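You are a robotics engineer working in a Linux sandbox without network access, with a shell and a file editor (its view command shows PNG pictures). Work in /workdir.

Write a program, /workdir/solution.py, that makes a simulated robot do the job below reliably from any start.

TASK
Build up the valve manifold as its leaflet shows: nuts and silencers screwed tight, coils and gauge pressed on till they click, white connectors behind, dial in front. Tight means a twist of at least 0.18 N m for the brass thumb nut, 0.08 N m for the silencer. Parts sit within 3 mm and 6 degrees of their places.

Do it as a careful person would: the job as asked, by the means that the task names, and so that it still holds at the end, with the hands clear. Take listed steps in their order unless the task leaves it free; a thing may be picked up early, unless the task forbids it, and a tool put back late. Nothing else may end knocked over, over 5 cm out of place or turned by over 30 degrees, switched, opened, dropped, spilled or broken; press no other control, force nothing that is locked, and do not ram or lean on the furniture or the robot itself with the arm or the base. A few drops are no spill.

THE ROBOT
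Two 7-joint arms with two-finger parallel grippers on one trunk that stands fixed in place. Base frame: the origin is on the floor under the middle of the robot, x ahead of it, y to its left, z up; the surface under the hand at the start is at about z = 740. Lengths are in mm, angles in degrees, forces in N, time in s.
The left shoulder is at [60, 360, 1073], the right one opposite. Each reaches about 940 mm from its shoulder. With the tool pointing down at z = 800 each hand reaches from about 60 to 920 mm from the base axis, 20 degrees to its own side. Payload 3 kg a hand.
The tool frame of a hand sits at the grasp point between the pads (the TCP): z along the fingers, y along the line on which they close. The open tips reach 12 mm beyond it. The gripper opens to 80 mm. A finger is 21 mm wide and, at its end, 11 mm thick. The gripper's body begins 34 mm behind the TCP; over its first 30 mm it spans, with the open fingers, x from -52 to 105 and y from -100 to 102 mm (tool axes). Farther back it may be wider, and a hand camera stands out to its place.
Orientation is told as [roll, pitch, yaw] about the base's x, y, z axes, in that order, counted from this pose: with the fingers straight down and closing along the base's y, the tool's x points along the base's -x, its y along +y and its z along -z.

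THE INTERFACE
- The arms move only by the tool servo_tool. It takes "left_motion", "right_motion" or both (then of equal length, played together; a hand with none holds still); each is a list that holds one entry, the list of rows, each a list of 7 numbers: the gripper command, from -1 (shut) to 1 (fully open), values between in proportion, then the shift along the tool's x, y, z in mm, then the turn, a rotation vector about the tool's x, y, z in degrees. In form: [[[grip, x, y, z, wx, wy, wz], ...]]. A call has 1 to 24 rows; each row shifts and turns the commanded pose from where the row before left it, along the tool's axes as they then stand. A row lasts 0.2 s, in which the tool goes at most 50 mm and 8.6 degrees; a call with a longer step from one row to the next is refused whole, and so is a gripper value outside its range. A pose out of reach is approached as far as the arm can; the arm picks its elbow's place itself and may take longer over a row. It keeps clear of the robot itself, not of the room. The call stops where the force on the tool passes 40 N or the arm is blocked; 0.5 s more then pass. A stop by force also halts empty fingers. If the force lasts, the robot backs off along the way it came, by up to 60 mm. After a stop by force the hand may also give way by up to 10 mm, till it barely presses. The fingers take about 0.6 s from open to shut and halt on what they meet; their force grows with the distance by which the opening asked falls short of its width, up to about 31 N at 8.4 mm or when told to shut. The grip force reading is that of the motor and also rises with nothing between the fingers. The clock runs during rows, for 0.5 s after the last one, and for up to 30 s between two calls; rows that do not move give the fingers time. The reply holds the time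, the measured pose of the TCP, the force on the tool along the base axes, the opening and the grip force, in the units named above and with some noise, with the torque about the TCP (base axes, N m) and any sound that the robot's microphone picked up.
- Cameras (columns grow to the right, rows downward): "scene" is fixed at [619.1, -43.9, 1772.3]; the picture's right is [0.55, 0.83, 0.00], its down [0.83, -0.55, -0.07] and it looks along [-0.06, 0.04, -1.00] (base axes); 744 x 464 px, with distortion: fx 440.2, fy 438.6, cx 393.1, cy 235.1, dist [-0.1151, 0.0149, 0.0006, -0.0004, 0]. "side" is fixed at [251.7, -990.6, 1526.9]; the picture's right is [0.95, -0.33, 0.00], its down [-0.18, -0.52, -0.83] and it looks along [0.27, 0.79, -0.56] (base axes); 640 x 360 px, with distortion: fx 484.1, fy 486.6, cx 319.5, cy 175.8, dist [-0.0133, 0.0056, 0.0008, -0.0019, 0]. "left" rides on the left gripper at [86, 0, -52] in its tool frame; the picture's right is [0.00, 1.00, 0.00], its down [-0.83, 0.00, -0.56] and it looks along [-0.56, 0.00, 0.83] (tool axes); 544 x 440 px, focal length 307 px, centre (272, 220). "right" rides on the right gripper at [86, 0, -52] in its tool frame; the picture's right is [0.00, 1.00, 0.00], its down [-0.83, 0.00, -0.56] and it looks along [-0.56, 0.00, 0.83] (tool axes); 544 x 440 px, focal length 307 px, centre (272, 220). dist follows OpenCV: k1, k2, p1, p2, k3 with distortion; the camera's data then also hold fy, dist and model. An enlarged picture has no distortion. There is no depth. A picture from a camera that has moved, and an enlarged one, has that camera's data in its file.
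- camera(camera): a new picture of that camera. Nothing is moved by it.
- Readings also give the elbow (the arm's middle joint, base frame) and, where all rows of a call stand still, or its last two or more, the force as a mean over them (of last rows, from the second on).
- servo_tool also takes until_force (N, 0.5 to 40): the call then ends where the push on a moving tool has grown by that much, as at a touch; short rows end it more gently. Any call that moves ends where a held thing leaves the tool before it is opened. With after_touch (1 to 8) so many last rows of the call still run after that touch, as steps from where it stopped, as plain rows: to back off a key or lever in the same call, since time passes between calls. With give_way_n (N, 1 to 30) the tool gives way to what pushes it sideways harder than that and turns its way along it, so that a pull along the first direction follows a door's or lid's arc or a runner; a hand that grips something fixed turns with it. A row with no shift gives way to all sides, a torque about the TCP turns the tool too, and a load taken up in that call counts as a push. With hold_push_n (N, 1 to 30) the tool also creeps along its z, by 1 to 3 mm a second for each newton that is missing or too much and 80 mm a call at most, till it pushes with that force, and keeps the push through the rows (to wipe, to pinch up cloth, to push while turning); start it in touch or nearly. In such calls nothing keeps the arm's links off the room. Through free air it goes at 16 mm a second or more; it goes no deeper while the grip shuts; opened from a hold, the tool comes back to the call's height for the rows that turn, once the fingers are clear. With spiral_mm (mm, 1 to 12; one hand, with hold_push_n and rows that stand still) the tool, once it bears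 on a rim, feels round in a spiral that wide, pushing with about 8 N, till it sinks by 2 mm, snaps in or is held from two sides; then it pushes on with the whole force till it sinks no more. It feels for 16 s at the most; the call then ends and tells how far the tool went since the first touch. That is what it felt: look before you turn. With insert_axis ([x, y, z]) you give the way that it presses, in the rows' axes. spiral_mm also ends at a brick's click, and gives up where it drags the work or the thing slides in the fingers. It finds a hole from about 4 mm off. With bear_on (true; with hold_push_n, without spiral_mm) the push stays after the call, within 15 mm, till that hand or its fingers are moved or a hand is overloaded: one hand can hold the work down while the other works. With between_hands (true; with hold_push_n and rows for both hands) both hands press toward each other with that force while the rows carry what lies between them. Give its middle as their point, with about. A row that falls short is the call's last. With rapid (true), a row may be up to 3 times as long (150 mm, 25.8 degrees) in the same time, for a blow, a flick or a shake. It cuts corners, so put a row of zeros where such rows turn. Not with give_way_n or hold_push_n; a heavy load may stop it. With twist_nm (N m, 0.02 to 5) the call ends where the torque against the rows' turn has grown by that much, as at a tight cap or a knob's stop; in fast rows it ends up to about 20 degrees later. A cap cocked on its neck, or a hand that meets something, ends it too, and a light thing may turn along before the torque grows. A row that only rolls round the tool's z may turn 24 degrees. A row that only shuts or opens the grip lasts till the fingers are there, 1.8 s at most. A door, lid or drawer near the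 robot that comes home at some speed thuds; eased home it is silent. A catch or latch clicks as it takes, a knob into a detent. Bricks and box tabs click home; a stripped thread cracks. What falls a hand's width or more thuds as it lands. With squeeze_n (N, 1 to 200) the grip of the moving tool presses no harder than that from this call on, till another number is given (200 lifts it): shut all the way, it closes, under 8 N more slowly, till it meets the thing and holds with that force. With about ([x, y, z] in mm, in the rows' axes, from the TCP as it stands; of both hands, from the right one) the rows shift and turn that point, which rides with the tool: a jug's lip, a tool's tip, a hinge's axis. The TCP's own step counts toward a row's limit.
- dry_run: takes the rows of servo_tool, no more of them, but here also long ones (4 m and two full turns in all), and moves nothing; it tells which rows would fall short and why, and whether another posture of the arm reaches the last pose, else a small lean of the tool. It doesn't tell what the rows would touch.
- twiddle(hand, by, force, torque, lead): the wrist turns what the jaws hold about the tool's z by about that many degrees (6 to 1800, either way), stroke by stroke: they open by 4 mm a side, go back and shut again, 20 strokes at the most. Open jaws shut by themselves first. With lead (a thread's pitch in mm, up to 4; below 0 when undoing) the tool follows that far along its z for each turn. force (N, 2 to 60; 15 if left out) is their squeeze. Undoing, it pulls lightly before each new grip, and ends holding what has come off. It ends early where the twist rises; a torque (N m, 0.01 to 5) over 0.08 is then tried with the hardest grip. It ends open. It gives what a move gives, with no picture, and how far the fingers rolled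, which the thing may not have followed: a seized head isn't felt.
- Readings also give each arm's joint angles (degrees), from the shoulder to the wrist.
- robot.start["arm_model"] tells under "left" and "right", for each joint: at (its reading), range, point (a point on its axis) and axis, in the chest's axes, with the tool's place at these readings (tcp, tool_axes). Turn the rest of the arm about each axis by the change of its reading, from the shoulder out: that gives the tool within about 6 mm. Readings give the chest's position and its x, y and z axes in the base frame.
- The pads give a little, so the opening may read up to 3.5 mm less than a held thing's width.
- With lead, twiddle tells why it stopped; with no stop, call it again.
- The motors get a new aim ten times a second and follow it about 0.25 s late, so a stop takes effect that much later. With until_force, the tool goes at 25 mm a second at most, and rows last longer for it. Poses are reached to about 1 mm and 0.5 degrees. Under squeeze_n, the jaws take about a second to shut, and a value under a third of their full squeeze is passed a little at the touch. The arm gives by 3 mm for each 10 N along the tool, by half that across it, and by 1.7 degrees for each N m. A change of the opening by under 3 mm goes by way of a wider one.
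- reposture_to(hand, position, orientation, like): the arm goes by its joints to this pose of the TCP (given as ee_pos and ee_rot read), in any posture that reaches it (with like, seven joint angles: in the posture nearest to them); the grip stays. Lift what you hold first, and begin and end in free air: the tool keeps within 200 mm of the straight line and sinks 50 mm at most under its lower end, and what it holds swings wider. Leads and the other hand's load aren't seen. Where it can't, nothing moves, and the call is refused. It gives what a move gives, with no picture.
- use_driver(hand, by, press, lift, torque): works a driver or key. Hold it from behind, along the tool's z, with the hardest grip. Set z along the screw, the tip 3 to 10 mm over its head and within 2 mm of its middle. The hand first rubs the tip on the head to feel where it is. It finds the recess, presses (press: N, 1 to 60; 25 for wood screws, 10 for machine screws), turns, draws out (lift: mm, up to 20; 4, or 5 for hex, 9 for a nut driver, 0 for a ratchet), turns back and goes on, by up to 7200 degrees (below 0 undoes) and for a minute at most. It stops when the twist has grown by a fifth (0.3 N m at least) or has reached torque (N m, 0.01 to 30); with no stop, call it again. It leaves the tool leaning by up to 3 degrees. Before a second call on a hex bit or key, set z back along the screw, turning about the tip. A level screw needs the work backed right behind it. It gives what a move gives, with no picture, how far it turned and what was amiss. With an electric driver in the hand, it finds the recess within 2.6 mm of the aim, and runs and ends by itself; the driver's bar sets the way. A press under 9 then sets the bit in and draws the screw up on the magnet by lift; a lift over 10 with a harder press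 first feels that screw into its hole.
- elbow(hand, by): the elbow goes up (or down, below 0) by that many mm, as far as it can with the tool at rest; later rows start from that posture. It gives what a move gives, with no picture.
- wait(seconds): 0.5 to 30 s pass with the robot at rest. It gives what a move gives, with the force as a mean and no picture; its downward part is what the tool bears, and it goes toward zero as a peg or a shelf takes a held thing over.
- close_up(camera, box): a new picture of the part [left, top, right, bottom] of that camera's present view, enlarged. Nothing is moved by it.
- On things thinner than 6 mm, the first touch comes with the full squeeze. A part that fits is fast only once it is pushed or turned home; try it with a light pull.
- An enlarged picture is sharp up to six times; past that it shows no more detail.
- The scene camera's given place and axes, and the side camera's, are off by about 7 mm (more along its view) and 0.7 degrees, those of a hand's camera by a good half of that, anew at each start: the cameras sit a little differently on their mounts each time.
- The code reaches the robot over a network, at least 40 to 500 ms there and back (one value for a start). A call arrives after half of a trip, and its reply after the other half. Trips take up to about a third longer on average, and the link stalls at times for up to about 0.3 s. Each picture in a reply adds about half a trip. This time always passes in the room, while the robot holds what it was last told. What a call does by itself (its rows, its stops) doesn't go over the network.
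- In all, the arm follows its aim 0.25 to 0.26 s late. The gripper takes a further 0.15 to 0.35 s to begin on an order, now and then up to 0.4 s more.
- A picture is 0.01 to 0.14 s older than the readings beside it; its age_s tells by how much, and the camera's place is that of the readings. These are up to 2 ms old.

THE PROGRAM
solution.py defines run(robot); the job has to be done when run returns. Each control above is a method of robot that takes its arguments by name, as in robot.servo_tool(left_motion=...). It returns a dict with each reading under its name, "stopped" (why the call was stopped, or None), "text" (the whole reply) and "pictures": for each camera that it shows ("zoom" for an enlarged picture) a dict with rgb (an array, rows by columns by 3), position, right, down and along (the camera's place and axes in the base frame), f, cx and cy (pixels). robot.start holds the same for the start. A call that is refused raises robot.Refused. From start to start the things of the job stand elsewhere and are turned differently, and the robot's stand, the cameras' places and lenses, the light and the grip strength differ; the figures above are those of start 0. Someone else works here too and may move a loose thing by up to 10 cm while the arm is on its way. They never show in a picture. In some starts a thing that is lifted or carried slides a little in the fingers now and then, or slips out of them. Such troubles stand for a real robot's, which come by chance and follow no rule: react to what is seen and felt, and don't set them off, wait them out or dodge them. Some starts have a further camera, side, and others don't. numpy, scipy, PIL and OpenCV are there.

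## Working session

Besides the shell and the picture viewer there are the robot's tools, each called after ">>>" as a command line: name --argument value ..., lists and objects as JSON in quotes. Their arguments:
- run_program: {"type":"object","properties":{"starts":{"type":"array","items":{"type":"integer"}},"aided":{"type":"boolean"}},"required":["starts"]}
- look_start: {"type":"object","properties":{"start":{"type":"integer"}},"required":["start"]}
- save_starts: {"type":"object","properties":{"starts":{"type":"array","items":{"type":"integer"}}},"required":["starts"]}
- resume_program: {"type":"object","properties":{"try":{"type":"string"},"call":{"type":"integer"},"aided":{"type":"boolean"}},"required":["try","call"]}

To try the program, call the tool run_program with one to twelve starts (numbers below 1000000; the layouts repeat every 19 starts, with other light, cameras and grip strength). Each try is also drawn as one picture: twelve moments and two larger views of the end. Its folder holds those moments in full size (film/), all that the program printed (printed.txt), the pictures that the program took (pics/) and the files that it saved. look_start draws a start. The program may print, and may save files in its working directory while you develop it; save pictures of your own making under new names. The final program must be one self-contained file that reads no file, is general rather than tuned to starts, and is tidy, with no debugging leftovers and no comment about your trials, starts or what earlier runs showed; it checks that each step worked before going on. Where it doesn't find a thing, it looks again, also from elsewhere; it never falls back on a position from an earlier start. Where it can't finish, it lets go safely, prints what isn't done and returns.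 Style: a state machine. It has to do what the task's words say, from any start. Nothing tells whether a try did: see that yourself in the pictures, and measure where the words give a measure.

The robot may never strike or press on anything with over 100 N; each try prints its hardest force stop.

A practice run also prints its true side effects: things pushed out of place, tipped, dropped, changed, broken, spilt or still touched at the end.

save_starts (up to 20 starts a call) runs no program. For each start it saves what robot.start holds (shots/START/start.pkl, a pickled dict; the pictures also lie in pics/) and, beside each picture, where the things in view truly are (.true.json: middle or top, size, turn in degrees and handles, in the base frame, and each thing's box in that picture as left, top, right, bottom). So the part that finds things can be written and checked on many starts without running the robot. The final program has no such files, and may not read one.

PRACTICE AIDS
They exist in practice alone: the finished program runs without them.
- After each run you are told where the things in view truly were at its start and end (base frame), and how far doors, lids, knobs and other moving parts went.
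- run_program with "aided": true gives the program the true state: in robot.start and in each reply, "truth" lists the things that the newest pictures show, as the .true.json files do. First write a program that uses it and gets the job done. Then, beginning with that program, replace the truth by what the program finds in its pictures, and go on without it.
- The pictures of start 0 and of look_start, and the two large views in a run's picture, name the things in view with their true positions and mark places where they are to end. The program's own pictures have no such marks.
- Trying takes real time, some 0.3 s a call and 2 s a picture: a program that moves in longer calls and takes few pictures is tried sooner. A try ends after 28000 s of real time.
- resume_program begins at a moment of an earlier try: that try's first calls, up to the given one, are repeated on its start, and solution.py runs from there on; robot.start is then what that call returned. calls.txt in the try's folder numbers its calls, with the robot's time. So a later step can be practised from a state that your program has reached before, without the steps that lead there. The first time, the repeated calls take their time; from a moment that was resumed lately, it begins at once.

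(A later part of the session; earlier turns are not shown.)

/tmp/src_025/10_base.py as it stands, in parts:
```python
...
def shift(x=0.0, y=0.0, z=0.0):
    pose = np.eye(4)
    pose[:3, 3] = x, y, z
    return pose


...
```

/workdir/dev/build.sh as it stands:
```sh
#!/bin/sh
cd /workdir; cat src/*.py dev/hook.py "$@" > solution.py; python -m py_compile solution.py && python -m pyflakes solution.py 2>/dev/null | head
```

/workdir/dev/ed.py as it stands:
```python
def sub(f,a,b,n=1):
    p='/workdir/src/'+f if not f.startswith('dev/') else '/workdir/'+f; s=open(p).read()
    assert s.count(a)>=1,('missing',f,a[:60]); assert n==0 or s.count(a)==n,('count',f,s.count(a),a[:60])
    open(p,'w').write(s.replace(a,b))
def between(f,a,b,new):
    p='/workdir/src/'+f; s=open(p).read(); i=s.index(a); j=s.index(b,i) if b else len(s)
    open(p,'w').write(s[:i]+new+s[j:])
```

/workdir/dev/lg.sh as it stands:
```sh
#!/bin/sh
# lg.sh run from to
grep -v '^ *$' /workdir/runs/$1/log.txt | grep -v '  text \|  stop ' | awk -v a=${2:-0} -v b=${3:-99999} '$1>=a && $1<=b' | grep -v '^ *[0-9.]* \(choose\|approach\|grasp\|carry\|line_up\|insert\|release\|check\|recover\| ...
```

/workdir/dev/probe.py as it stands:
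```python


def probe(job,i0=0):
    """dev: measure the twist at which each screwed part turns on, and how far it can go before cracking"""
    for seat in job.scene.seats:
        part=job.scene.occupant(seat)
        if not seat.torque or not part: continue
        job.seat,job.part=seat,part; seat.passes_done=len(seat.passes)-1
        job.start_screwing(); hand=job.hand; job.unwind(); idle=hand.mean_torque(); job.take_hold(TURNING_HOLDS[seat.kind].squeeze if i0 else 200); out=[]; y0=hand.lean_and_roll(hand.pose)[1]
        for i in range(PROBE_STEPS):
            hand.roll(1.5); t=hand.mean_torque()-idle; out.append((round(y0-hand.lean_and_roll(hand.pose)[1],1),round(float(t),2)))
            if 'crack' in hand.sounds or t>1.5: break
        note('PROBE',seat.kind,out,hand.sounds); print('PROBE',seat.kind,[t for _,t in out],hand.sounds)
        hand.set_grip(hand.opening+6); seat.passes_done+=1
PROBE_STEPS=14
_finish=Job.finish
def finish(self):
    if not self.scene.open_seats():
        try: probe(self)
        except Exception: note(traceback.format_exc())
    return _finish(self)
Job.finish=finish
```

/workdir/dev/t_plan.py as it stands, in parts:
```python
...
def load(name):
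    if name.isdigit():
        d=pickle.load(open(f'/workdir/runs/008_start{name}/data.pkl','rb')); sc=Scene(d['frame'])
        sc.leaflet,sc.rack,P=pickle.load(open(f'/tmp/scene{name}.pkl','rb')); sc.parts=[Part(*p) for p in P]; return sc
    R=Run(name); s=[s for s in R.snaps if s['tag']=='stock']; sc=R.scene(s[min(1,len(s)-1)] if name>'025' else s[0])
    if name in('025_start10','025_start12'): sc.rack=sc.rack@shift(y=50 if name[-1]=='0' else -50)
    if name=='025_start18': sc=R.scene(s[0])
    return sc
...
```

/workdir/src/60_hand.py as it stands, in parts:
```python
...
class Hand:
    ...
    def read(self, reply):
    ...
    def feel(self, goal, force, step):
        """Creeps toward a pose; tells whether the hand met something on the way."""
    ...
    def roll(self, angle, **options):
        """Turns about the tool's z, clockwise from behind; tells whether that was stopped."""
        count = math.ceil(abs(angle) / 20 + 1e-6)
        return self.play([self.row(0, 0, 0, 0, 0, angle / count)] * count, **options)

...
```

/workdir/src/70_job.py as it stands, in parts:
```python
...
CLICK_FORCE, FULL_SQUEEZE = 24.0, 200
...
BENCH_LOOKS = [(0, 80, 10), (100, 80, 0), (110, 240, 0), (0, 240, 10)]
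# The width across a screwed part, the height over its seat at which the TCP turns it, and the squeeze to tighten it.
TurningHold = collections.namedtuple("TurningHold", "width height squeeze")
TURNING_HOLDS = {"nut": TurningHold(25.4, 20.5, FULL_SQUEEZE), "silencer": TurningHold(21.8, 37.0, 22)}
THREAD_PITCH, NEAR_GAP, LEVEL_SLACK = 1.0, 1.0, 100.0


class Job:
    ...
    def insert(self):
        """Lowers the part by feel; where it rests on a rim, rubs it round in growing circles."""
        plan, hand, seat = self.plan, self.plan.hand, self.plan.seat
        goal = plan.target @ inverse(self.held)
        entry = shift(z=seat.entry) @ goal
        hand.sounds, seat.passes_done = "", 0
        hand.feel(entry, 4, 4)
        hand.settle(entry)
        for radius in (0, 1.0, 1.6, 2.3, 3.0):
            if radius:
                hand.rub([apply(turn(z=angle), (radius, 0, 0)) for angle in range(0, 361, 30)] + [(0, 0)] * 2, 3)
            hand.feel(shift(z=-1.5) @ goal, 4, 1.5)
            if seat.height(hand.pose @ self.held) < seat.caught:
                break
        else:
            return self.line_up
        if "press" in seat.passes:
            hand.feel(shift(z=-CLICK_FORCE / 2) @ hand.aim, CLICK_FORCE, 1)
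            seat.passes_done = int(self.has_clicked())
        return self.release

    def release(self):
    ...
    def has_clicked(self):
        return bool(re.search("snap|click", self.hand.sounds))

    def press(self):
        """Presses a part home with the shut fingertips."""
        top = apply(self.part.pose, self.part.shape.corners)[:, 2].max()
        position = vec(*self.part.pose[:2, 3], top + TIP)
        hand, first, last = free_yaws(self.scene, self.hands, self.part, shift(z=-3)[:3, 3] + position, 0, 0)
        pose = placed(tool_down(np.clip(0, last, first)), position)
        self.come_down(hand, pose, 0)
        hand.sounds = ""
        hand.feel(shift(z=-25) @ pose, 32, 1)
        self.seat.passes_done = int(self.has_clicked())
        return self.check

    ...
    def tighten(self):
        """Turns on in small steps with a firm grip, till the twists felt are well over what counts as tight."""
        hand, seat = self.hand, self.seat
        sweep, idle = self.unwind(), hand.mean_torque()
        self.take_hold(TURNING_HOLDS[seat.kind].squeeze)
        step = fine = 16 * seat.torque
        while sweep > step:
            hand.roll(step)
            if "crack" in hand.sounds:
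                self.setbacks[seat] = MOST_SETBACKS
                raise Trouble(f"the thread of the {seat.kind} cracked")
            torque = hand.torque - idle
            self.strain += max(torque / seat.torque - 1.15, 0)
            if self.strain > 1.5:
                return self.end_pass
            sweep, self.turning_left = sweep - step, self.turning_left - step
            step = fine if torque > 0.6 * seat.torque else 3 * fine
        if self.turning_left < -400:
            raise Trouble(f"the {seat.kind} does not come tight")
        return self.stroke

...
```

```bash
cd /workdir; cat /tmp/o1; dev/lg.sh 026_start0 150 9999 | cut -c1-170 | grep -v 'roll\|joints' | head -150
```

```text
    SLIDE gasket [-43.  12.] lean 25 (22s)
    gasket 7.7 w56/66 lean 29,30 (8s)
    red valve 7.8 w20/30 lean 30,30 (9s)
    coil 5.7 w22/32 lean 7,7 (20s)
    SLIDE coil [25.  0.] lean 0 (149s)
025_start18 273s: SLIDE gasket [-43.  12.] lean 25 (22s) | gasket 7.7 w56/66 lean 29,30 (8s) | red valve 7.8 w20/30 lean 30,30 (9s) | coil 5.7 w22/32 lean 7,7 (20s) | SLIDE coil [25.  0.] lean 0 (149s) | [120]
    SLIDE gasket [-10.  39.] lean 12 (84s)
    SLIDE gasket [12. 43.] lean 25 (28s)
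    coil 5.5 w22/32 lean 1,0 (11s)
025_start12 204s: SLIDE gasket [-10.  39.] lean 12 (84s) | SLIDE gasket [12. 43.] lean 25 (28s) | coil 5.5 w22/32 lean 1,0 (11s) | [110]
    red valve 7.8 w20/30 lean 30,30 (5s)
025_start10 46s: red valve 7.8 w20/30 lean 30,30 (5s) | MISSING gauge | [110]
    red valve 14.5 w20/30 lean 45,45 (10s)
    bar 8.0 w18/28 lean 15,15 (14s)
1 74s: red valve 14.5 w20/30 lean 45,45 (10s) | bar 8.0 w18/28 lean 15,15 (14s) | [120]
    SLIDE gasket [14. 14.] lean 25 (19s)
    gasket 11.0 w56/66 lean 23,23 (4s)
    ASIDE silencer 11.0 w42/52 lean 31,0 (28s)
    silencer 7.4 w22/32 lean 45,45 (1s)
5 104s: SLIDE gasket [14. 14.] lean 25 (19s) | gasket 11.0 w56/66 lean 23,23 (4s) | [110] | ASIDE silencer 11.0 w42/52 lean 31,0 (28s) | silencer 7.4 w22/32 lean 45,45 (1s)
    SLIDE gasket [-20.   0.] lean 12 (71s)
    SLIDE bar [18. 18.] lean 12 (82s)
7 208s: SLIDE gasket [-20.   0.] lean 12 (71s) | SLIDE bar [18. 18.] lean 12 (82s) | [110]
11 51s: [110]
    ASIDE bar 2.7 w18/28 lean 8,7 (5s)
    SLIDE gasket [-45.   0.] lean 25 (27s)
    red valve 8.5 w20/30 lean 30,30 (4s)
14 69s: ASIDE bar 2.7 w18/28 lean 8,7 (5s) | SLIDE gasket [-45.   0.] lean 25 (27s) | red valve 8.5 w20/30 lean 30,30 (4s) | [110]
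 169.6 SUBJ gasket [-44.06 211.81 -32.23] r[ -0. -0. 165.5] d [ 0.59 -0.39 0.03] 0.1 a 0.7 v [24, 25]
 169.6 0 gasket left cost 0.9 w 20 30 G [-0. 0. 12.] r[ 0. 180. 0.] lean 0 0 out cpu 1.2
 179.4 feel 3 True miss [-0.14 0.55 0.79] F [1.2 0.6 0.2] w 30.3
 181.9 grip 0 {'squeeze_n': 5} -> 19.7 6.7 [ 0.5 -0.4 -1. ]
 183.0 grip 0 {'squeeze_n': 200} -> 19.0 29.7 [ 0.1 -0.1 0.6]
 195.7 held d [ 0.01 -0.15 1.22] r [-0. -0.3 0.1] a 0.6 v 26
 200.7 feel 4 True miss [0.3 0.28 2.39] F [ 0.4 0.5 -0.6] w 19.0
 200.7 at [0.27 0.28 0.89] r[-0. 0.1 -0.1] 
 216.6 SUBJ gasket [ 0.56 54.38 -0.04] r[ 0. -0. -180.] d [ 0.56 0.38 -0.04] 180.0 a 0.67 v [27, 28]
 216.6 4 blue valve right cost 2.7 w 20 30 G [-0. 0. 27.5] r[ 0. 180. 0.] lean 1 0 out cpu 4.3
 236.1 SUBJ blue valve [ 188.83 -284.14 -31.51] r[ 0.3 -0.2 -7. ] d [ 0.79 -1.21 -1.31] 1.8 a 0.53 v [29, 30]
 236.1 4 blue valve right cost 2.6 w 20 30 G [-0. 0. 27.5] r[ 0. 180. 0.] lean 0 0 out cpu 3.1
 247.4 feel 3 False miss [ 0.15 -0.34 0.57] F [ 0.3 0.3 -0.1] w 30.1
 250.2 grip 0 {'squeeze_n': 5} -> 19.6 3.3 [-0.4 -0.6 -0.2]
 251.4 grip 0 {'squeeze_n': 200} -> 19.0 28.9 [0. 0.3 0.5]
 265.8 held d [-0.08 -0.04 -0.98] r [-0. -0.1 -0. ] a 0.5 v 31
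 270.9 feel 4 True miss [-0.3 -0.42 1.21] F [-0.3 -0.4 -0.2] w 19.0
 270.9 at [-0.24 -0.42 -0.29] r[-0. -0.1 -0.1] 
 284.3 also gasket [ 93.97 110.06 -22.47] r[ -0.1 0.9 158.7] d [-0.33 0.15 1.49] 179.5 a 0.64 v [32, 33]
 284.3 SUBJ blue valve [ 0.01 54.39 3.05] r[ 0.5 -0. 0.1] d [-0.01 0.22 1.05] 0.5 a 0.55 v [32, 33]
 284.3 11 coil right cost 0.2 w 22 32 G [-0. 0. 19.] r[ 0. 180. 0.] lean 0 0 out cpu 2.2
 295.2 SUBJ coil [ 61.39 -151.35 -32.13] r[-0. 0. 6.1] d [0.11 0.08 0.02] 0.1 a 0.53 v [34, 35]
 295.2 11 coil right cost 0.2 w 22 32 G [-0. 0. 19.] r[ 0. 180. 0.] lean 0 0 out cpu 2.0
 305.6 feel 3 False miss [ 0.1 -0.08 -0.31] F [-0.1 0.5 0. ] w 31.7
 308.1 grip 0 {'squeeze_n': 5} -> 21.9 6.2 [-0.4 -0.2 -0.2]
 309.2 grip 0 {'squeeze_n': 200} -> 21.3 29.6 [-0.2 0.2 0.7]
 320.9 held d [-0.16 -0.11 -0.47] r [ 0. -0.3 0. ] a 0.56 v 36
 327.4 feel 4 True miss [ 0.38 -0.11 1.37] F [-0.2 -0.2 -0.8] w 21.3
 330.5 feel 24.0 False miss [ 1.09 0.39 11.8 ] F [-6.3 -6.1 19.5] w 21.3
 330.5 at [ 1.1 0.27 -0.32] r[-0.4 -0.1 -0.1] heard: snap
 345.1 SUBJ coil [14.39 55. 26.66] r[ 0.1 -0.3 0.4] d [0.33 0.8 0.69] 0.5 a 0.63 v [37, 38]
 345.1 14 gauge left cost 1.1 w 40 50 G [-6. 0. 38.3] r[ 0. 180. 0.] lean 1 0 out cpu 3.8
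 365.1 SUBJ gauge [170.71 12.47 -12.24] r[ 0. 0. -0.2] d [ 0.61 -0.5 -0.72] 0.6 a 0.48 v [39, 40]
 365.1 also silencer [170.12 -46.74 -12.49] r[-0. -0. 6.] d [ 0.45 -0. -0.01] 88.3 a 0.39 v [39, 40]
 365.1 14 gauge left cost 1.1 w 40 50 G [-1.22 0. 39.57] r[ 0. 172.5 0. ] lean 7 8 out cpu 2.4
 375.4 feel 3 False miss [-0.38 -0.18 0.32] F [-1.1 0.2 -0.3] w 49.9
 377.8 grip 0 {'squeeze_n': 5} -> 39.2 7.4 [ 0. -0.3 -0.4]
 378.9 grip 0 {'squeeze_n': 200} -> 38.4 28.9 [-0.8 -1. -0.3]
 392.0 held d [-0.11 -0.11 0.56] r [0. 0.1 0. ] a 0.61 v 41
 398.1 feel 4 True miss [ 0.56 -0.5 2.03] F [ 1.3 0. -0.1] w 38.4
 401.1 feel 24.0 True miss [ 0.44 -0.5 11.79] F [ 0.4 -0.1 0.8] w 38.4
 401.1 at [ 0.76 -0.48 0.34] r[ 0. -0.4 -0. ] heard: snap
 414.1 SUBJ gauge [ 7.94 126.93 1.03] r[ 0.3 0. -0.2] d [-0.04 -0.17 1.03] 0.4 a 0.52 v [42, 43]
 414.1 15 silencer right cost 0.3 w 21.8 31.8 G [-0. 0. 27.] r[ 0. 180. 0.] lean 1 0 out cpu 2.5
 429.3 also silencer [167.89 -47.25 -10.91] r[ -0.4 1.8 -82.7] d [-1.89 -0.7 1.58] 88.7 a 0.35 v [44, 45]
 429.3 SUBJ silencer [169.49 -98.53 -12.64] r[ 0. 0. -9.9] d [-0.48 0.14 -0.81] 1.5 a 0.4 v [44, 45]
 429.3 15 silencer right cost 0.4 w 21.8 31.8 G [-0. 0. 27.] r[ 0. 180. 0.] lean 0 0 out cpu 2.9
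 440.2 feel 3 False miss [ 0.25 -0.18 -0.1 ] F [0.5 0.2 0. ] w 31.5
 443.3 grip 0 {'squeeze_n': 5} -> 21.6 6.4 [0.3 0.2 0. ]
 444.5 grip 0 {'squeeze_n': 200} -> 21.0 28.9 [0.1 0.3 0.1]
 457.3 held d [ 0.12 -0.05 0.48] r [-0. -0.8 -0. ] a 0.4 v 46
 461.9 feel 4 True miss [-1.13 -0.43 4.64] F [ 0.8 -1.1 0. ] w 21.0
 461.9 at [-1.05 -0.44 3.14] r[-0. -0.2 -0.1] 
 475.8 SUBJ silencer [ 12.35 -124.79 2.67] r[ 0.2 -2.1 -91.5] d [ 0.02 -0.5 -0.33] 91.5 a 0.34 v [47, 48]
 475.8 start_screwing
 488.8 span right [208. -72.]
 492.5 grip 0 {'squeeze_n': 12} -> 21.7 11.2 [-0.1 0.1 0.4]
 503.2 grip 0 {'squeeze_n': 12} -> 21.0 11.2 [-0.2 0.2 0.3]
 513.8 grip 0 {'squeeze_n': 12} -> 21.3 11.3 [-0.9 0.1 2.3]
 525.7 grip 0 {'squeeze_n': 12} -> 21.4 11.1 [ 2.2 -1.2 0. ]
 529.0 tighten
 538.0 torque 0.01
 540.3 grip 0 {'squeeze_n': 22} -> 21.2 18.4 [0. 0.7 0.2]
 547.2 end_pass
 560.4 SUBJ silencer [ 12.66 -123.52 -0. ] r[ 0. -0. -78.7] d [ 0.66 0.48 -0. ] 78.7 a 0.34 v [49, 50]
 560.4 16 silencer right cost 0.2 w 21.8 31.8 G [-0. 0. 18.] r[180. 0. 0.] lean 2 0 out cpu 0.1
 574.2 SUBJ silencer [168.99 -46.71 -12.49] r[ 0. -0. 106.1] d [ 0.77 0.72 -1.58] 171.2 a 0.44 v [51, 52]
 574.2 16 silencer right cost 0.2 w 21.8 31.8 G [-0. 0. 18.] r[180. 0. 0.] lean 0 0 out cpu 1.3
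 583.9 feel 3 False miss [-0.51 -0.3 0.35] F [-0.3 -0.4 -1. ] w 31.7
 586.8 grip 0 {'squeeze_n': 5} -> 21.4 5.8 [-1.4 0.3 -0.2]
 588.0 grip 0 {'squeeze_n': 200} -> 20.6 29.5 [0.4 0.2 0.7]
 601.2 held d [ 0.01 -0.01 0.26] r [ 0.3 -0.5 0. ] a 0.43 v 53
 605.7 feel 4 True miss [-0.6 -0.4 4.26] F [ 0.5 -0.2 -1. ] w 20.6
 605.7 at [ 0.69 -0.01 2.76] r[-0.2 0.1 -0. ] 
 619.6 SUBJ silencer [ 11.08 -171.07 3.53] r[ -0.3 -3.7 -152.8] d [-1.02 -0.47 0.52] 3.9 a 0.41 v [54, 55]
 619.6 start_screwing
 637.1 span right [204. -76.]
 640.8 grip 0 {'squeeze_n': 12} -> 21.1 11.1 [-0.2 -0.5 0.3]
 651.7 grip 0 {'squeeze_n': 12} -> 20.9 10.9 [-0.9 0.5 -0.6]
 662.2 grip 0 {'squeeze_n': 12} -> 21.5 11.5 [0.2 0.7 0.5]
 673.1 grip 0 {'squeeze_n': 12} -> 21.2 11.2 [-0.4 -0.2 0.2]
 676.4 tighten
 684.8 torque -0.02
 686.7 grip 0 {'squeeze_n': 22} -> 21.0 19.0 [ 0.4 0.7 -0.1]
 688.3 end_pass
 700.4 SUBJ silencer [ 12.09 -169.9 -0. ] r[ -0. 0. -95.2] d [ 0.09 0.1 -0. ] 95.2 a 0.36 v [56, 57]
 700.4 inspect
 708.6 also gasket [ 88.02 263.42 -30.23] r[ -0.5 3.1 173. ] d [ 0.83 -0.1 2.01] 179.5 a 0.64 v [58, 59]
 708.6 also gasket [-63.35 143.52 -27.24] r[ 9.1 -4.6 -147.8] d [ 0.29 -0.55 3.01] 0.6 a 0.63 v [58, 59]
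 708.6 also nut [ 30.38 197.68 -30.95] r[ -0.9 2.7 113.6] d [ 0.74 -0.24 1.28] 3.2 a 0.7 v [58, 59]
 716.9 also red valve [ 153.54 -161.02 -30.07] r[-1.7 -0.1 1.8] d [-0.96 0.69 1.28] 1.2 a 0.51 v [60, 61]
 716.9 also bar [ 70.56 20.61 -32.24] r[ 0. 0. 165.5] d [ 0.03 -0.42 -1.18] 180.0 a 0.46 v [60, 61]
 725.3 also red valve [ 154.39 -161.51 -31.31] r[-0.6 0.1 2.3] d [ 0.92 -0.91 -1.23] 1.3 a 0.53 v [62, 63]
 725.3 also nut [ 35.95 -240.95 -31. ] r[ 2.1 -0.1 43.1] d [-0.06 -0.38 0.02] 179.2 a 0.72 v [62, 63]
 725.3 finish
 748.7 torque 0.005
 750.1 grip 0 {'squeeze_n': 200} -> 20.7 30.7 [ 0. -1.1 0.5]
 754.7 torque 0.338
 759.3 torque 0.252
 764.7 torque 0.268
 769.3 torque 0.222
 773.9 torque 0.222
 778.5 torque 0.235
 783.1 torque 0.217
 787.9 torque 0.205
 792.5 torque 0.075
 797.1 torque 0.042
 801.8 torque 0.108
 806.4 torque 0.165
 811.0 torque 0.227
 815.6 torque 0.295
 815.6 PROBE silencer [(0.8, 0.33), (2.4, 0.25), (4.0, 0.26), (5.5, 0.22), (7.1, 0.22), (8.3, 0.23), (10.0, 0.21), (11.6, 0.2), (13.0, 0.07), (14.6, 0.04), (15.9, 0.1), (
 836.6 torque -0.0
 838.1 grip 0 {'squeeze_n': 200} -> 20.9 30.6 [1. 0.5 0.9]
 842.8 torque 0.118
 847.4 torque 0.35
 852.0 torque 0.295
 856.6 torque 0.303
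 861.2 torque 0.248
 865.8 torque 0.23
 870.4 torque 0.235
 875.0 torque 0.213
 879.6 torque 0.217
 884.3 torque 0.21
 888.9 torque 0.165
 893.5 torque 0.078
 898.1 torque -0.02
 902.7 torque 0.078
 902.7 PROBE silencer [(1.5, 0.12), (2.5, 0.35), (4.2, 0.29), (5.5, 0.3), (7.1, 0.25), (8.7, 0.23), (10.1, 0.23), (11.6, 0.21), (13.2, 0.22), (14.8, 0.21), (16.3, 0.17), 
 916.0 END real 900
```

View /workdir/runs/026_start0/film.png

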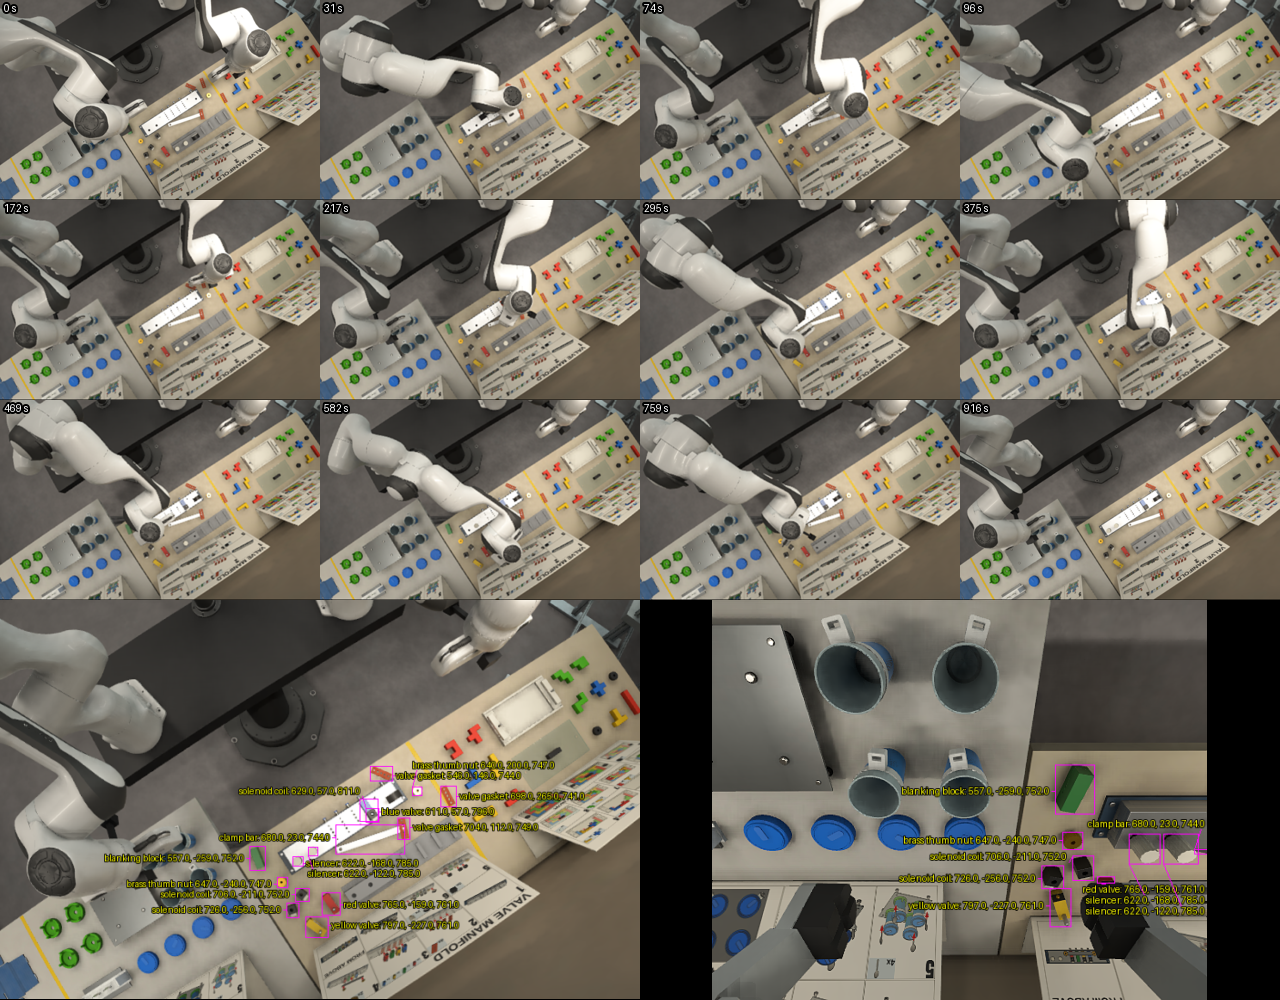

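```bash
cd /workdir; cat dev/scr.py; python dev/scr.py 026_start0 026_start3 026_start4 | cut -c1-900; grep -h PROBE runs/026*/log.txt | cut -c1-330; grep -h TROUBLE runs/026*/log.txt; grep -h ' at ' runs/026*/log.txt | cut -c1-100
```

```text
import sys,re
# compact screwing log
for run in sys.argv[1:]:
    out=[];small=[]
    def flush():
        global small
        if small: out.append('{'+' '.join(small if len(small)<7 else small[:2]+['..',small[len(small)//2],'..']+small[-3:])+'}'); small=[]
    for l in open(f'/workdir/runs/{run}/log.txt'):
        m=re.search(r'roll ([\d.]+) (\w+) yaw ([-\d.]+) T ([-\d.]+)',l)
        if m:
            a,st,y,T=float(m[1]),m[2]=='True',float(m[3]),m[4]
            if a<2.5:
                if a>1: small.append(T)
                continue
            flush(); out.append(f'{a:.0f}' if not st else f'STOP{y0-y:.0f}({T})'); continue
        m=re.search(r'span (\w+) \[ *([-\d.]+)',l)
        if m: flush(); y0=float(m[2]); out.append('\n  '+l.split()[0]+' '+m[1]); continue
        m=re.search(r'torque ([-\d.]+)',l)
        if m: small.append('m'+m[1]); continue
        m=re.search(r'SUBJ (nut|silencer) \[(.*?)\]',l)
        if m and out: flush(); out.append('=> '+m[1]+' '+' '.join(m[2].split())); continue
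        if 'TROUBLE' in l or 'slacken' in l or 'PROBE' in l: flush(); out.append(' '.join(l.split()[1:])[:300])
    flush(); print(run,' '.join(out))
026_start0 
  488.8 right 280 280 280 STOP230(0.08) {m0.01 0.13 .. 0.11 .. 0.1 0.12 0.17} 
  637.1 right 280 280 280 STOP230(0.04) {m-0.02 0.15 .. 0.24 .. m0.227 0.31 m0.295} PROBE silencer [(0.8, 0.33), (2.4, 0.25), (4.0, 0.26), (5.5, 0.22), (7.1, 0.22), (8.3, 0.23), (10.0, 0.21), (11.6, 0.2), (13.0, 0.07), (14.6, 0.04), (15.9, 0.1), (17.5, 0.16), (18.7, 0.22), (20.3, 0.29)] {m-0.0 0.14 .. m0.235 .. m-0.02 0.13 m0.078} PROBE silencer [(1.5, 0.12), (2.5, 0.35), (4.2, 0.29), (5.5, 0.3), (7.1, 0.25), (8.7, 0.23), (10.1, 0.23), (11.6, 0.21), (13.2, 0.22), (14.8, 0.21), (16.3, 0.17), (17.9, 0.08), (19.5, -0.02), (20.9, 0.08)]
026_start3 
  539.2 right 280 280 280 STOP231(0.05) {m0.01 0.12 .. 0.09 .. 0.14 0.13 0.13} 
  686.8 right 280 280 280 STOP233(0.06) {m0.01 0.07 .. m0.255 .. m0.293 0.43 m0.38} PROBE silencer [(1.0, 0.12), (2.6, 0.1), (4.1, 0.08), (5.2, 0.19), (6.9, 0.24), (8.4, 0.17), (10.1, 0.11), (11.6, 0.09), (13.2, 0.07), (14.5, 0.17), (15.7, 0.21), (17.3, 0.25), (18.8, 0.28), (20.1, 0.36)] {m0.002 0.13 .. m0.34 .. m0.318 0.35 m0.315} PROBE silencer [(1.4, 0.1), (3.0, 0.16), (4.5, 0.27), (5.6, 0.32), (7.2, 0.36), (8.7, 0.37), (10.2, 0.34), (11.9, 0.27), (13.4, 0.31), (14.6, 0.35), (16.0, 0.35), (17.7, 0.33), (19.2, 0.32), (20.8, 0.31)]
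026_start4 
  611.3 right 280 280 280 STOP242(0.01) {m-0.018 0.03} 4 {0.13 0.14} 
  789.6 right 280 280 280 STOP235(0.03) {m0.028 0.06} 4 4 4 {0.12 0.12 .. m0.085 .. m0.255 0.28 m0.222} PROBE silencer [(1.5, 0.01), (2.8, 0.01), (4.3, 0.05), (6.0, 0.08), (7.2, 0.09), (8.8, 0.09), (10.3, 0.11), (11.9, 0.14), (13.2, 0.15), (14.7, 0.21), (16.4, 0.21), (17.5, 0.17), (19.0, 0.27), (20.5, 0.23)] {m0.025 0.17 .. m0.1 .. m0.218 0.3 m0.2} PROBE silencer [(0.7, 0.13), (2.4, 0.14), (4.1, 0.12), (5.5, 0.11), (7.1, 0.1), (8.4, 0.11), (10.2, 0.08), (11.6, 0.02), (13.2, -0.08), (14.7, -0.01), (16.0, 0.07), (17.4, 0.13), (19.0, 0.19), (20.3, 0.18)]
 815.6 PROBE silencer [(0.8, 0.33), (2.4, 0.25), (4.0, 0.26), (5.5, 0.22), (7.1, 0.22), (8.3, 0.23), (10.0, 0.21), (11.6, 0.2), (13.0, 0.07), (14.6, 0.04), (15.9, 0.1), (17.5, 0.16), (18.7, 0.22), (20.3, 0.29)] 
 902.7 PROBE silencer [(1.5, 0.12), (2.5, 0.35), (4.2, 0.29), (5.5, 0.3), (7.1, 0.25), (8.7, 0.23), (10.1, 0.23), (11.6, 0.21), (13.2, 0.22), (14.8, 0.21), (16.3, 0.17), (17.9, 0.08), (19.5, -0.02), (20.9, 0.08)] 
 879.4 PROBE silencer [(1.0, 0.12), (2.6, 0.1), (4.1, 0.08), (5.2, 0.19), (6.9, 0.24), (8.4, 0.17), (10.1, 0.11), (11.6, 0.09), (13.2, 0.07), (14.5, 0.17), (15.7, 0.21), (17.3, 0.25), (18.8, 0.28), (20.1, 0.36)] 
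 975.5 PROBE silencer [(1.4, 0.1), (3.0, 0.16), (4.5, 0.27), (5.6, 0.32), (7.2, 0.36), (8.7, 0.37), (10.2, 0.34), (11.9, 0.27), (13.4, 0.31), (14.6, 0.35), (16.0, 0.35), (17.7, 0.33), (19.2, 0.32), (20.8, 0.31)] 
1043.6 PROBE silencer [(1.5, 0.01), (2.8, 0.01), (4.3, 0.05), (6.0, 0.08), (7.2, 0.09), (8.8, 0.09), (10.3, 0.11), (11.9, 0.14), (13.2, 0.15), (14.7, 0.21), (16.4, 0.21), (17.5, 0.17), (19.0, 0.27), (20.5, 0.23)] 
1166.2 PROBE silencer [(0.7, 0.13), (2.4, 0.14), (4.1, 0.12), (5.5, 0.11), (7.1, 0.1), (8.4, 0.11), (10.2, 0.08), (11.6, 0.02), (13.2, -0.08), (14.7, -0.01), (16.0, 0.07), (17.4, 0.13), (19.0, 0.19), (20.3, 0.18)] 
 200.7     at [0.27 0.28 0.89] r[-0.   0.1 -0.1] 
 270.9     at [-0.24 -0.42 -0.29] r[-0.  -0.1 -0.1] 
 330.5     at [ 1.1   0.27 -0.32] r[-0.4 -0.1 -0.1] heard: snap
 401.1     at [ 0.76 -0.48  0.34] r[ 0.  -0.4 -0. ] heard: snap
 461.9     at [-1.05 -0.44  3.14] r[-0.  -0.2 -0.1] 
 605.7     at [ 0.69 -0.01  2.76] r[-0.2  0.1 -0. ] 
 227.8     at [-0.07  0.74  2.99] r[ 0.1  0.  -0.4] 
 293.4     at [0.08 0.44 0.39] r[-0.2  0.1 -0.3] 
 367.4     at [-0.29 -0.42  0.07] r[-0.3  0.1  0.1] heard: snap
 439.9     at [ 0.5  -0.03 -0.16] r[-0.  -0.  -0.1] heard: snap
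 511.1     at [-0.76 -0.38  3.85] r[-0.  -0.2  0.1] 
 659.6     at [ 0.82 -0.24  3.37] r[-0.2 -0.   0.3] 
 254.9     at [-0.23 -0.31  1.89] r[ 0.  0. -0.] 
 335.4     at [-0.36  0.3   1.24] r[0.1 0.1 0.1] 
 413.3     at [1.06 0.31 0.82] r[-0.1 -0.1  0.2] heard: snap
 500.5     at [0.96 0.07 0.37] r[-0.  -0.6  0.3] heard: snap
 576.5     at [-0.25 -0.05  4.02] r[-0.1  0.2  0.1] 
 753.8     at [0.59 0.04 3.6 ] r[0.1 0.2 0. ] 
```

```bash
cd /workdir; cat dev/tr.py; for s in 0 3 4; do python dev/tr.py 026_start$s 400 1200 silencer | cut -c1-200; done; python - <<'E'
import pickle
d=pickle.load(open('/workdir/runs/026_start0/data.pkl','rb'))
print([t for t in d['views'][-1]['truth'] if t['name']=='silencer'])
E
```

```text
import pickle,sys
d=pickle.load(open(f'/workdir/runs/{sys.argv[1]}/data.pkl','rb')); last=None
for i,v in enumerate(d['views']):
    if not v['truth'] or v['t']<float(sys.argv[2]) or v['t']>float(sys.argv[3]): continue
    s=' | '.join(sorted(' '.join(f'{k}={t[k]}' if k not in('name','centre') else str(t[k]) for k in t if k not in('size','box','handles','top')) for t in v['truth'] if any(n in t['name'] for n in sys.argv[4:])))
    if s!=last: print(i,v['t'],s)
    last=s
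42 410.4 silencer [780.0, -45.0, 773.0] yaw=0.0 tilt=0 foot_top_z=[752.0, 794.0] | silencer [780.0, -97.0, 773.0] yaw=0.0 tilt=0 foot_top_z=[752.0, 794.0]
46 457.3 silencer [623.0, -121.0, 805.0] yaw=24.0 tilt=0 foot_top_z=[784.0, 826.0] | silencer [780.0, -45.0, 773.0] yaw=0.0 tilt=0 foot_top_z=[752.0, 794.0]
47 471.5 silencer [622.0, -122.0, 788.0] yaw=24.0 tilt=0 foot_top_z=[767.0, 809.0] | silencer [780.0, -45.0, 773.0] yaw=0.0 tilt=0 foot_top_z=[752.0, 794.0]
49 556.5 silencer [622.0, -122.0, 785.0] yaw=24.0 tilt=0 foot_top_z=[764.0, 806.0] | silencer [780.0, -45.0, 773.0] yaw=0.0 tilt=0 foot_top_z=[752.0, 794.0]
53 601.2 silencer [622.0, -122.0, 785.0] yaw=24.0 tilt=0 foot_top_z=[764.0, 806.0] | silencer [622.0, -167.0, 806.0] yaw=15.0 tilt=0 foot_top_z=[785.0, 827.0]
54 615.3 silencer [622.0, -122.0, 785.0] yaw=24.0 tilt=0 foot_top_z=[764.0, 806.0] | silencer [622.0, -168.0, 788.0] yaw=15.0 tilt=0 foot_top_z=[767.0, 809.0]
56 696.5 silencer [622.0, -122.0, 785.0] yaw=24.0 tilt=0 foot_top_z=[764.0, 806.0] | silencer [622.0, -168.0, 785.0] yaw=17.0 tilt=0 foot_top_z=[764.0, 806.0]
40 401.0 silencer [780.0, -45.0, 773.0] yaw=0.0 tilt=0 foot_top_z=[752.0, 794.0] | silencer [780.0, -97.0, 773.0] yaw=0.0 tilt=0 foot_top_z=[752.0, 794.0]
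46 501.7 silencer [623.0, -122.0, 805.0] yaw=25.0 tilt=0 foot_top_z=[784.0, 826.0] | silencer [780.0, -45.0, 773.0] yaw=0.0 tilt=0 foot_top_z=[752.0, 794.0]
47 521.9 silencer [622.0, -122.0, 788.0] yaw=25.0 tilt=0 foot_top_z=[767.0, 809.0] | silencer [780.0, -45.0, 773.0] yaw=0.0 tilt=0 foot_top_z=[752.0, 794.0]
49 607.9 silencer [622.0, -122.0, 785.0] yaw=30.0 tilt=0 foot_top_z=[764.0, 806.0] | silencer [780.0, -45.0, 773.0] yaw=0.0 tilt=0 foot_top_z=[752.0, 794.0]
53 654.5 silencer [622.0, -122.0, 785.0] yaw=30.0 tilt=0 foot_top_z=[764.0, 806.0] | silencer [623.0, -168.0, 805.0] yaw=34.0 tilt=0 foot_top_z=[784.0, 826.0]
54 669.9 silencer [622.0, -122.0, 785.0] yaw=30.0 tilt=0 foot_top_z=[764.0, 806.0] | silencer [622.0, -168.0, 788.0] yaw=34.0 tilt=0 foot_top_z=[767.0, 809.0]
56 756.1 silencer [622.0, -122.0, 785.0] yaw=30.0 tilt=0 foot_top_z=[764.0, 806.0] | silencer [622.0, -168.0, 785.0] yaw=37.0 tilt=0 foot_top_z=[764.0, 806.0]
36 402.3 silencer [780.0, -105.0, 773.0] yaw=-2.0 tilt=0 foot_top_z=[752.0, 794.0] | silencer [781.0, -53.0, 773.0] yaw=-2.0 tilt=0 foot_top_z=[752.0, 794.0]
41 489.6 silencer [780.0, -105.0, 773.0] yaw=-2.0 tilt=0 foot_top_z=[752.0, 794.0] | silencer [782.0, -53.0, 773.0] yaw=-2.0 tilt=0 foot_top_z=[752.0, 794.0]
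46 569.2 silencer [622.0, -122.0, 804.0] yaw=-29.0 tilt=0 foot_top_z=[783.0, 825.0] | silencer [780.0, -105.0, 773.0] yaw=-2.0 tilt=0 foot_top_z=[752.0, 794.0]
47 587.8 silencer [622.0, -122.0, 788.0] yaw=-32.0 tilt=0 foot_top_z=[767.0, 809.0] | silencer [780.0, -105.0, 773.0] yaw=-2.0 tilt=0 foot_top_z=[752.0, 794.0]
49 695.2 silencer [622.0, -122.0, 785.0] yaw=-24.0 tilt=0 foot_top_z=[764.0, 806.0] | silencer [780.0, -105.0, 773.0] yaw=-2.0 tilt=0 foot_top_z=[752.0, 794.0]
53 746.5 silencer [622.0, -122.0, 785.0] yaw=-24.0 tilt=0 foot_top_z=[764.0, 806.0] | silencer [623.0, -169.0, 805.0] yaw=21.0 tilt=0 foot_top_z=[784.0, 826.0]
54 765.1 silencer [622.0, -122.0, 785.0] yaw=-24.0 tilt=0 foot_top_z=[764.0, 806.0] | silencer [622.0, -168.0, 788.0] yaw=22.0 tilt=0 foot_top_z=[767.0, 809.0]
56 879.9 silencer [622.0, -122.0, 785.0] yaw=-24.0 tilt=0 foot_top_z=[764.0, 806.0] | silencer [622.0, -168.0, 785.0] yaw=21.0 tilt=0 foot_top_z=[764.0, 806.0]
[{'name': 'silencer', 'centre': [622.0, -168.0, 785.0], 'size': [22.0, 22.0, 42.0], 'yaw': 17.0, 'tilt': 0, 'foot_top_z': [764.0, 806.0]}, {'name': 'silencer', 'centre': [622.0, -122.0, 785.0], 'size': [22.0, 22.0, 42.0], 'yaw': 24.0, 'tilt': 0, 'foot_top_z': [764.0, 806.0]}]
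```

```bash
cd /workdir; grep -h -A3 'feel 24' runs/026*/log.txt | cut -c1-150 | grep -v 'release\|check'; grep -B4 'feel 24.0 True' runs/026_start0/log.txt | cut -c1-250; dev/lg.sh 026_start3 690 760 | grep 'roll\|torq' | cut -c1-80 | tail -20
```

```text
 330.5     feel 24.0 False miss [ 1.09  0.39 11.8 ] F [-6.3 -6.1 19.5] w 21.3
 330.5     at [ 1.1   0.27 -0.32] r[-0.4 -0.1 -0.1] heard: snap
--
 401.1     feel 24.0 True miss [ 0.44 -0.5  11.79] F [ 0.4 -0.1  0.8] w 38.4
 401.1     at [ 0.76 -0.48  0.34] r[ 0.  -0.4 -0. ] heard: snap
--
 367.4     feel 24.0 False miss [-0.29 -0.36 11.81] F [-8.6 -8.1 20.7] w 20.9
 367.4     at [-0.29 -0.42  0.07] r[-0.3  0.1  0.1] heard: snap
--
 439.9     feel 24.0 True miss [ 0.5   0.01 11.  ] F [0.7 1.4 0.3] w 38.1
 439.9     at [ 0.5  -0.03 -0.16] r[-0.  -0.  -0.1] heard: snap
--
 413.3     feel 24.0 False miss [ 1.06  0.33 11.81] F [-5.2 -3.  16.3] w 21.2
 413.3     at [1.06 0.31 0.82] r[-0.1 -0.1  0.2] heard: snap
--
 500.5     feel 24.0 False miss [ 0.62  0.07 11.3 ] F [-8.2  4.6 20.8] w 38.5
 500.5     at [0.96 0.07 0.37] r[-0.  -0.6  0.3] heard: snap
 398.1       text ['heard: snap']
 398.1       stop left stopped in row 13 (left hand): the force on the tool changed by as muc [ 1.3  0.  -0.1]
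 398.1     feel 4 True miss [ 0.56 -0.5   2.03] F [ 1.3  0.  -0.1] w 38.4
 401.1       stop left stopped in row 12 (left hand): the force on the tool changed by as muc [ 0.4 -0.1  0.8]
 401.1     feel 24.0 True miss [ 0.44 -0.5  11.79] F [ 0.4 -0.1  0.8] w 38.4
 694.6 roll 280.0 False yaw -76.5 T -0.01 [-3.8 -1.6 -0.5]
 705.5 roll 280.0 False yaw -76.8 T -0.03 [-3.9 -0.9 -0.9]
 718.2 roll 280.0 False yaw -76.3 T -0.02 [ 0.5 0.8 -2.1]
 729.6 roll 280.0 True yaw -29.3 T 0.06 [-0.8 -1.7 0.4]
 738.6 torque 0.01
 741.2 roll 1.3 False yaw 202.8 T 0.07 [-1.6 -3.2 1.6]
 742.1 roll 1.3 False yaw 201.5 T 0.11 [ 0.2 -0.3 0.3]
 743.0 roll 1.3 False yaw 200.2 T 0.15 [ 1.7 -1.8 0.7]
 743.8 roll 1.3 False yaw 198.8 T 0.12 [ 2.2 -1.5 0.1]
 744.7 roll 1.3 False yaw 197.7 T 0.12 [-0.1 -0.1 0. ]
 745.6 roll 1.3 False yaw 196.4 T 0.12 [ 2.3 -1.8 -0.9]
 746.4 roll 1.3 False yaw 195.0 T 0.12 [ 2.8 -1.7 0.6]
```

```bash
cd /workdir; for s in 0 3 4; do grep -A2 'heard: snap'"'" runs/026_start$s/log.txt | grep -v ' stop ' | cut -c1-110; done
```

```text
 327.4       text ['heard: snap']
 327.4     feel 4 True miss [ 0.38 -0.11  1.37] F [-0.2 -0.2 -0.8] w 21.3
--
 398.1       text ['heard: snap']
 398.1     feel 4 True miss [ 0.56 -0.5   2.03] F [ 1.3  0.  -0.1] w 38.4
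 364.1       text ['heard: snap']
 364.1     feel 4 True miss [-0.27 -0.35  1.77] F [-2.1 -2.1 -0.8] w 20.9
--
 439.9       text ['heard: snap']
 439.9     feel 24.0 True miss [ 0.5   0.01 11.  ] F [0.7 1.4 0.3] w 38.1
 409.7       text ['heard: snap']
 409.7     feel 4 True miss [ 0.54 -0.57  2.52] F [ 0.5  0.3 -1.2] w 21.2
--
 497.0       text ['heard: snap']
 497.0     feel 4 True miss [ 0.4  -0.04  2.52] F [ 1.8  1.  -0.6] w 38.5
```

```bash
cd /workdir; cat > /tmp/e.py <<'E'
exec(open('/workdir/dev/ed.py').read())
sub('70_job.py','''        if "press" in seat.passes:
            hand.feel(shift(z=-CLICK_FORCE / 2) @ hand.aim, CLICK_FORCE, 1)
            seat.passes_done = int(self.has_clicked())
''','''        if "press" in seat.passes:
            if not self.has_clicked():
                hand.feel(shift(z=-18) @ hand.aim, CLICK_FORCE, 1)
            seat.passes_done = int(self.has_clicked())
''')
sub('70_job.py','''        """Presses a part home with the shut fingertips."""''','''        """Presses a part home with the shut fingertips; one that takes the hardest push in silence was home before."""''')
sub('70_job.py','''        hand.feel(shift(z=-25) @ pose, 32, 1)
        self.seat.passes_done = int(self.has_clicked())
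''','''        is_pressed = hand.feel(shift(z=-30) @ pose, 35, 1)
        self.seat.passes_done = int(self.has_clicked() or is_pressed)
''')
sub('70_job.py','''# The width across a screwed part, the height over its seat at which the TCP turns it, and the squeeze to tighten it.
TurningHold = collections.namedtuple("TurningHold", "width height squeeze")
TURNING_HOLDS = {"nut": TurningHold(25.4, 20.5, FULL_SQUEEZE), "silencer": TurningHold(21.8, 37.0, 22)}''',
'''# The width across a screwed part, the height over its seat at which the TCP turns it, and the squeeze to tighten it.
TurningHold = collections.namedtuple("TurningHold", "width height squeeze")
TURNING_HOLDS = {"nut": TurningHold(25.4, 20.5, FULL_SQUEEZE), "silencer": TurningHold(21.8, 37.0, 26)}
# In N m: by how much a twist must pass the tight one to count, and how much of such excess ends the tightening.
TWIST_MARGIN, ENOUGH_EXCESS = 0.04, 0.25''')
sub('70_job.py','''            self.strain += max(torque / seat.torque - 1.15, 0)
            if self.strain > 1.5:''','''            self.strain += max(torque - seat.torque - TWIST_MARGIN, 0)
            if self.strain > ENOUGH_EXCESS:''')
sub('dev/probe.py','if not seat.torque or not part: continue','if seat.kind!="nut" or not part: continue')
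sub('dev/probe.py','hand.roll(1.5); t=','hand.roll(2.5); t=')
sub('dev/probe.py','PROBE_STEPS=14','PROBE_STEPS=10')
E
python /tmp/e.py; dev/build.sh dev/probe.py
```

```text
(no output)
```

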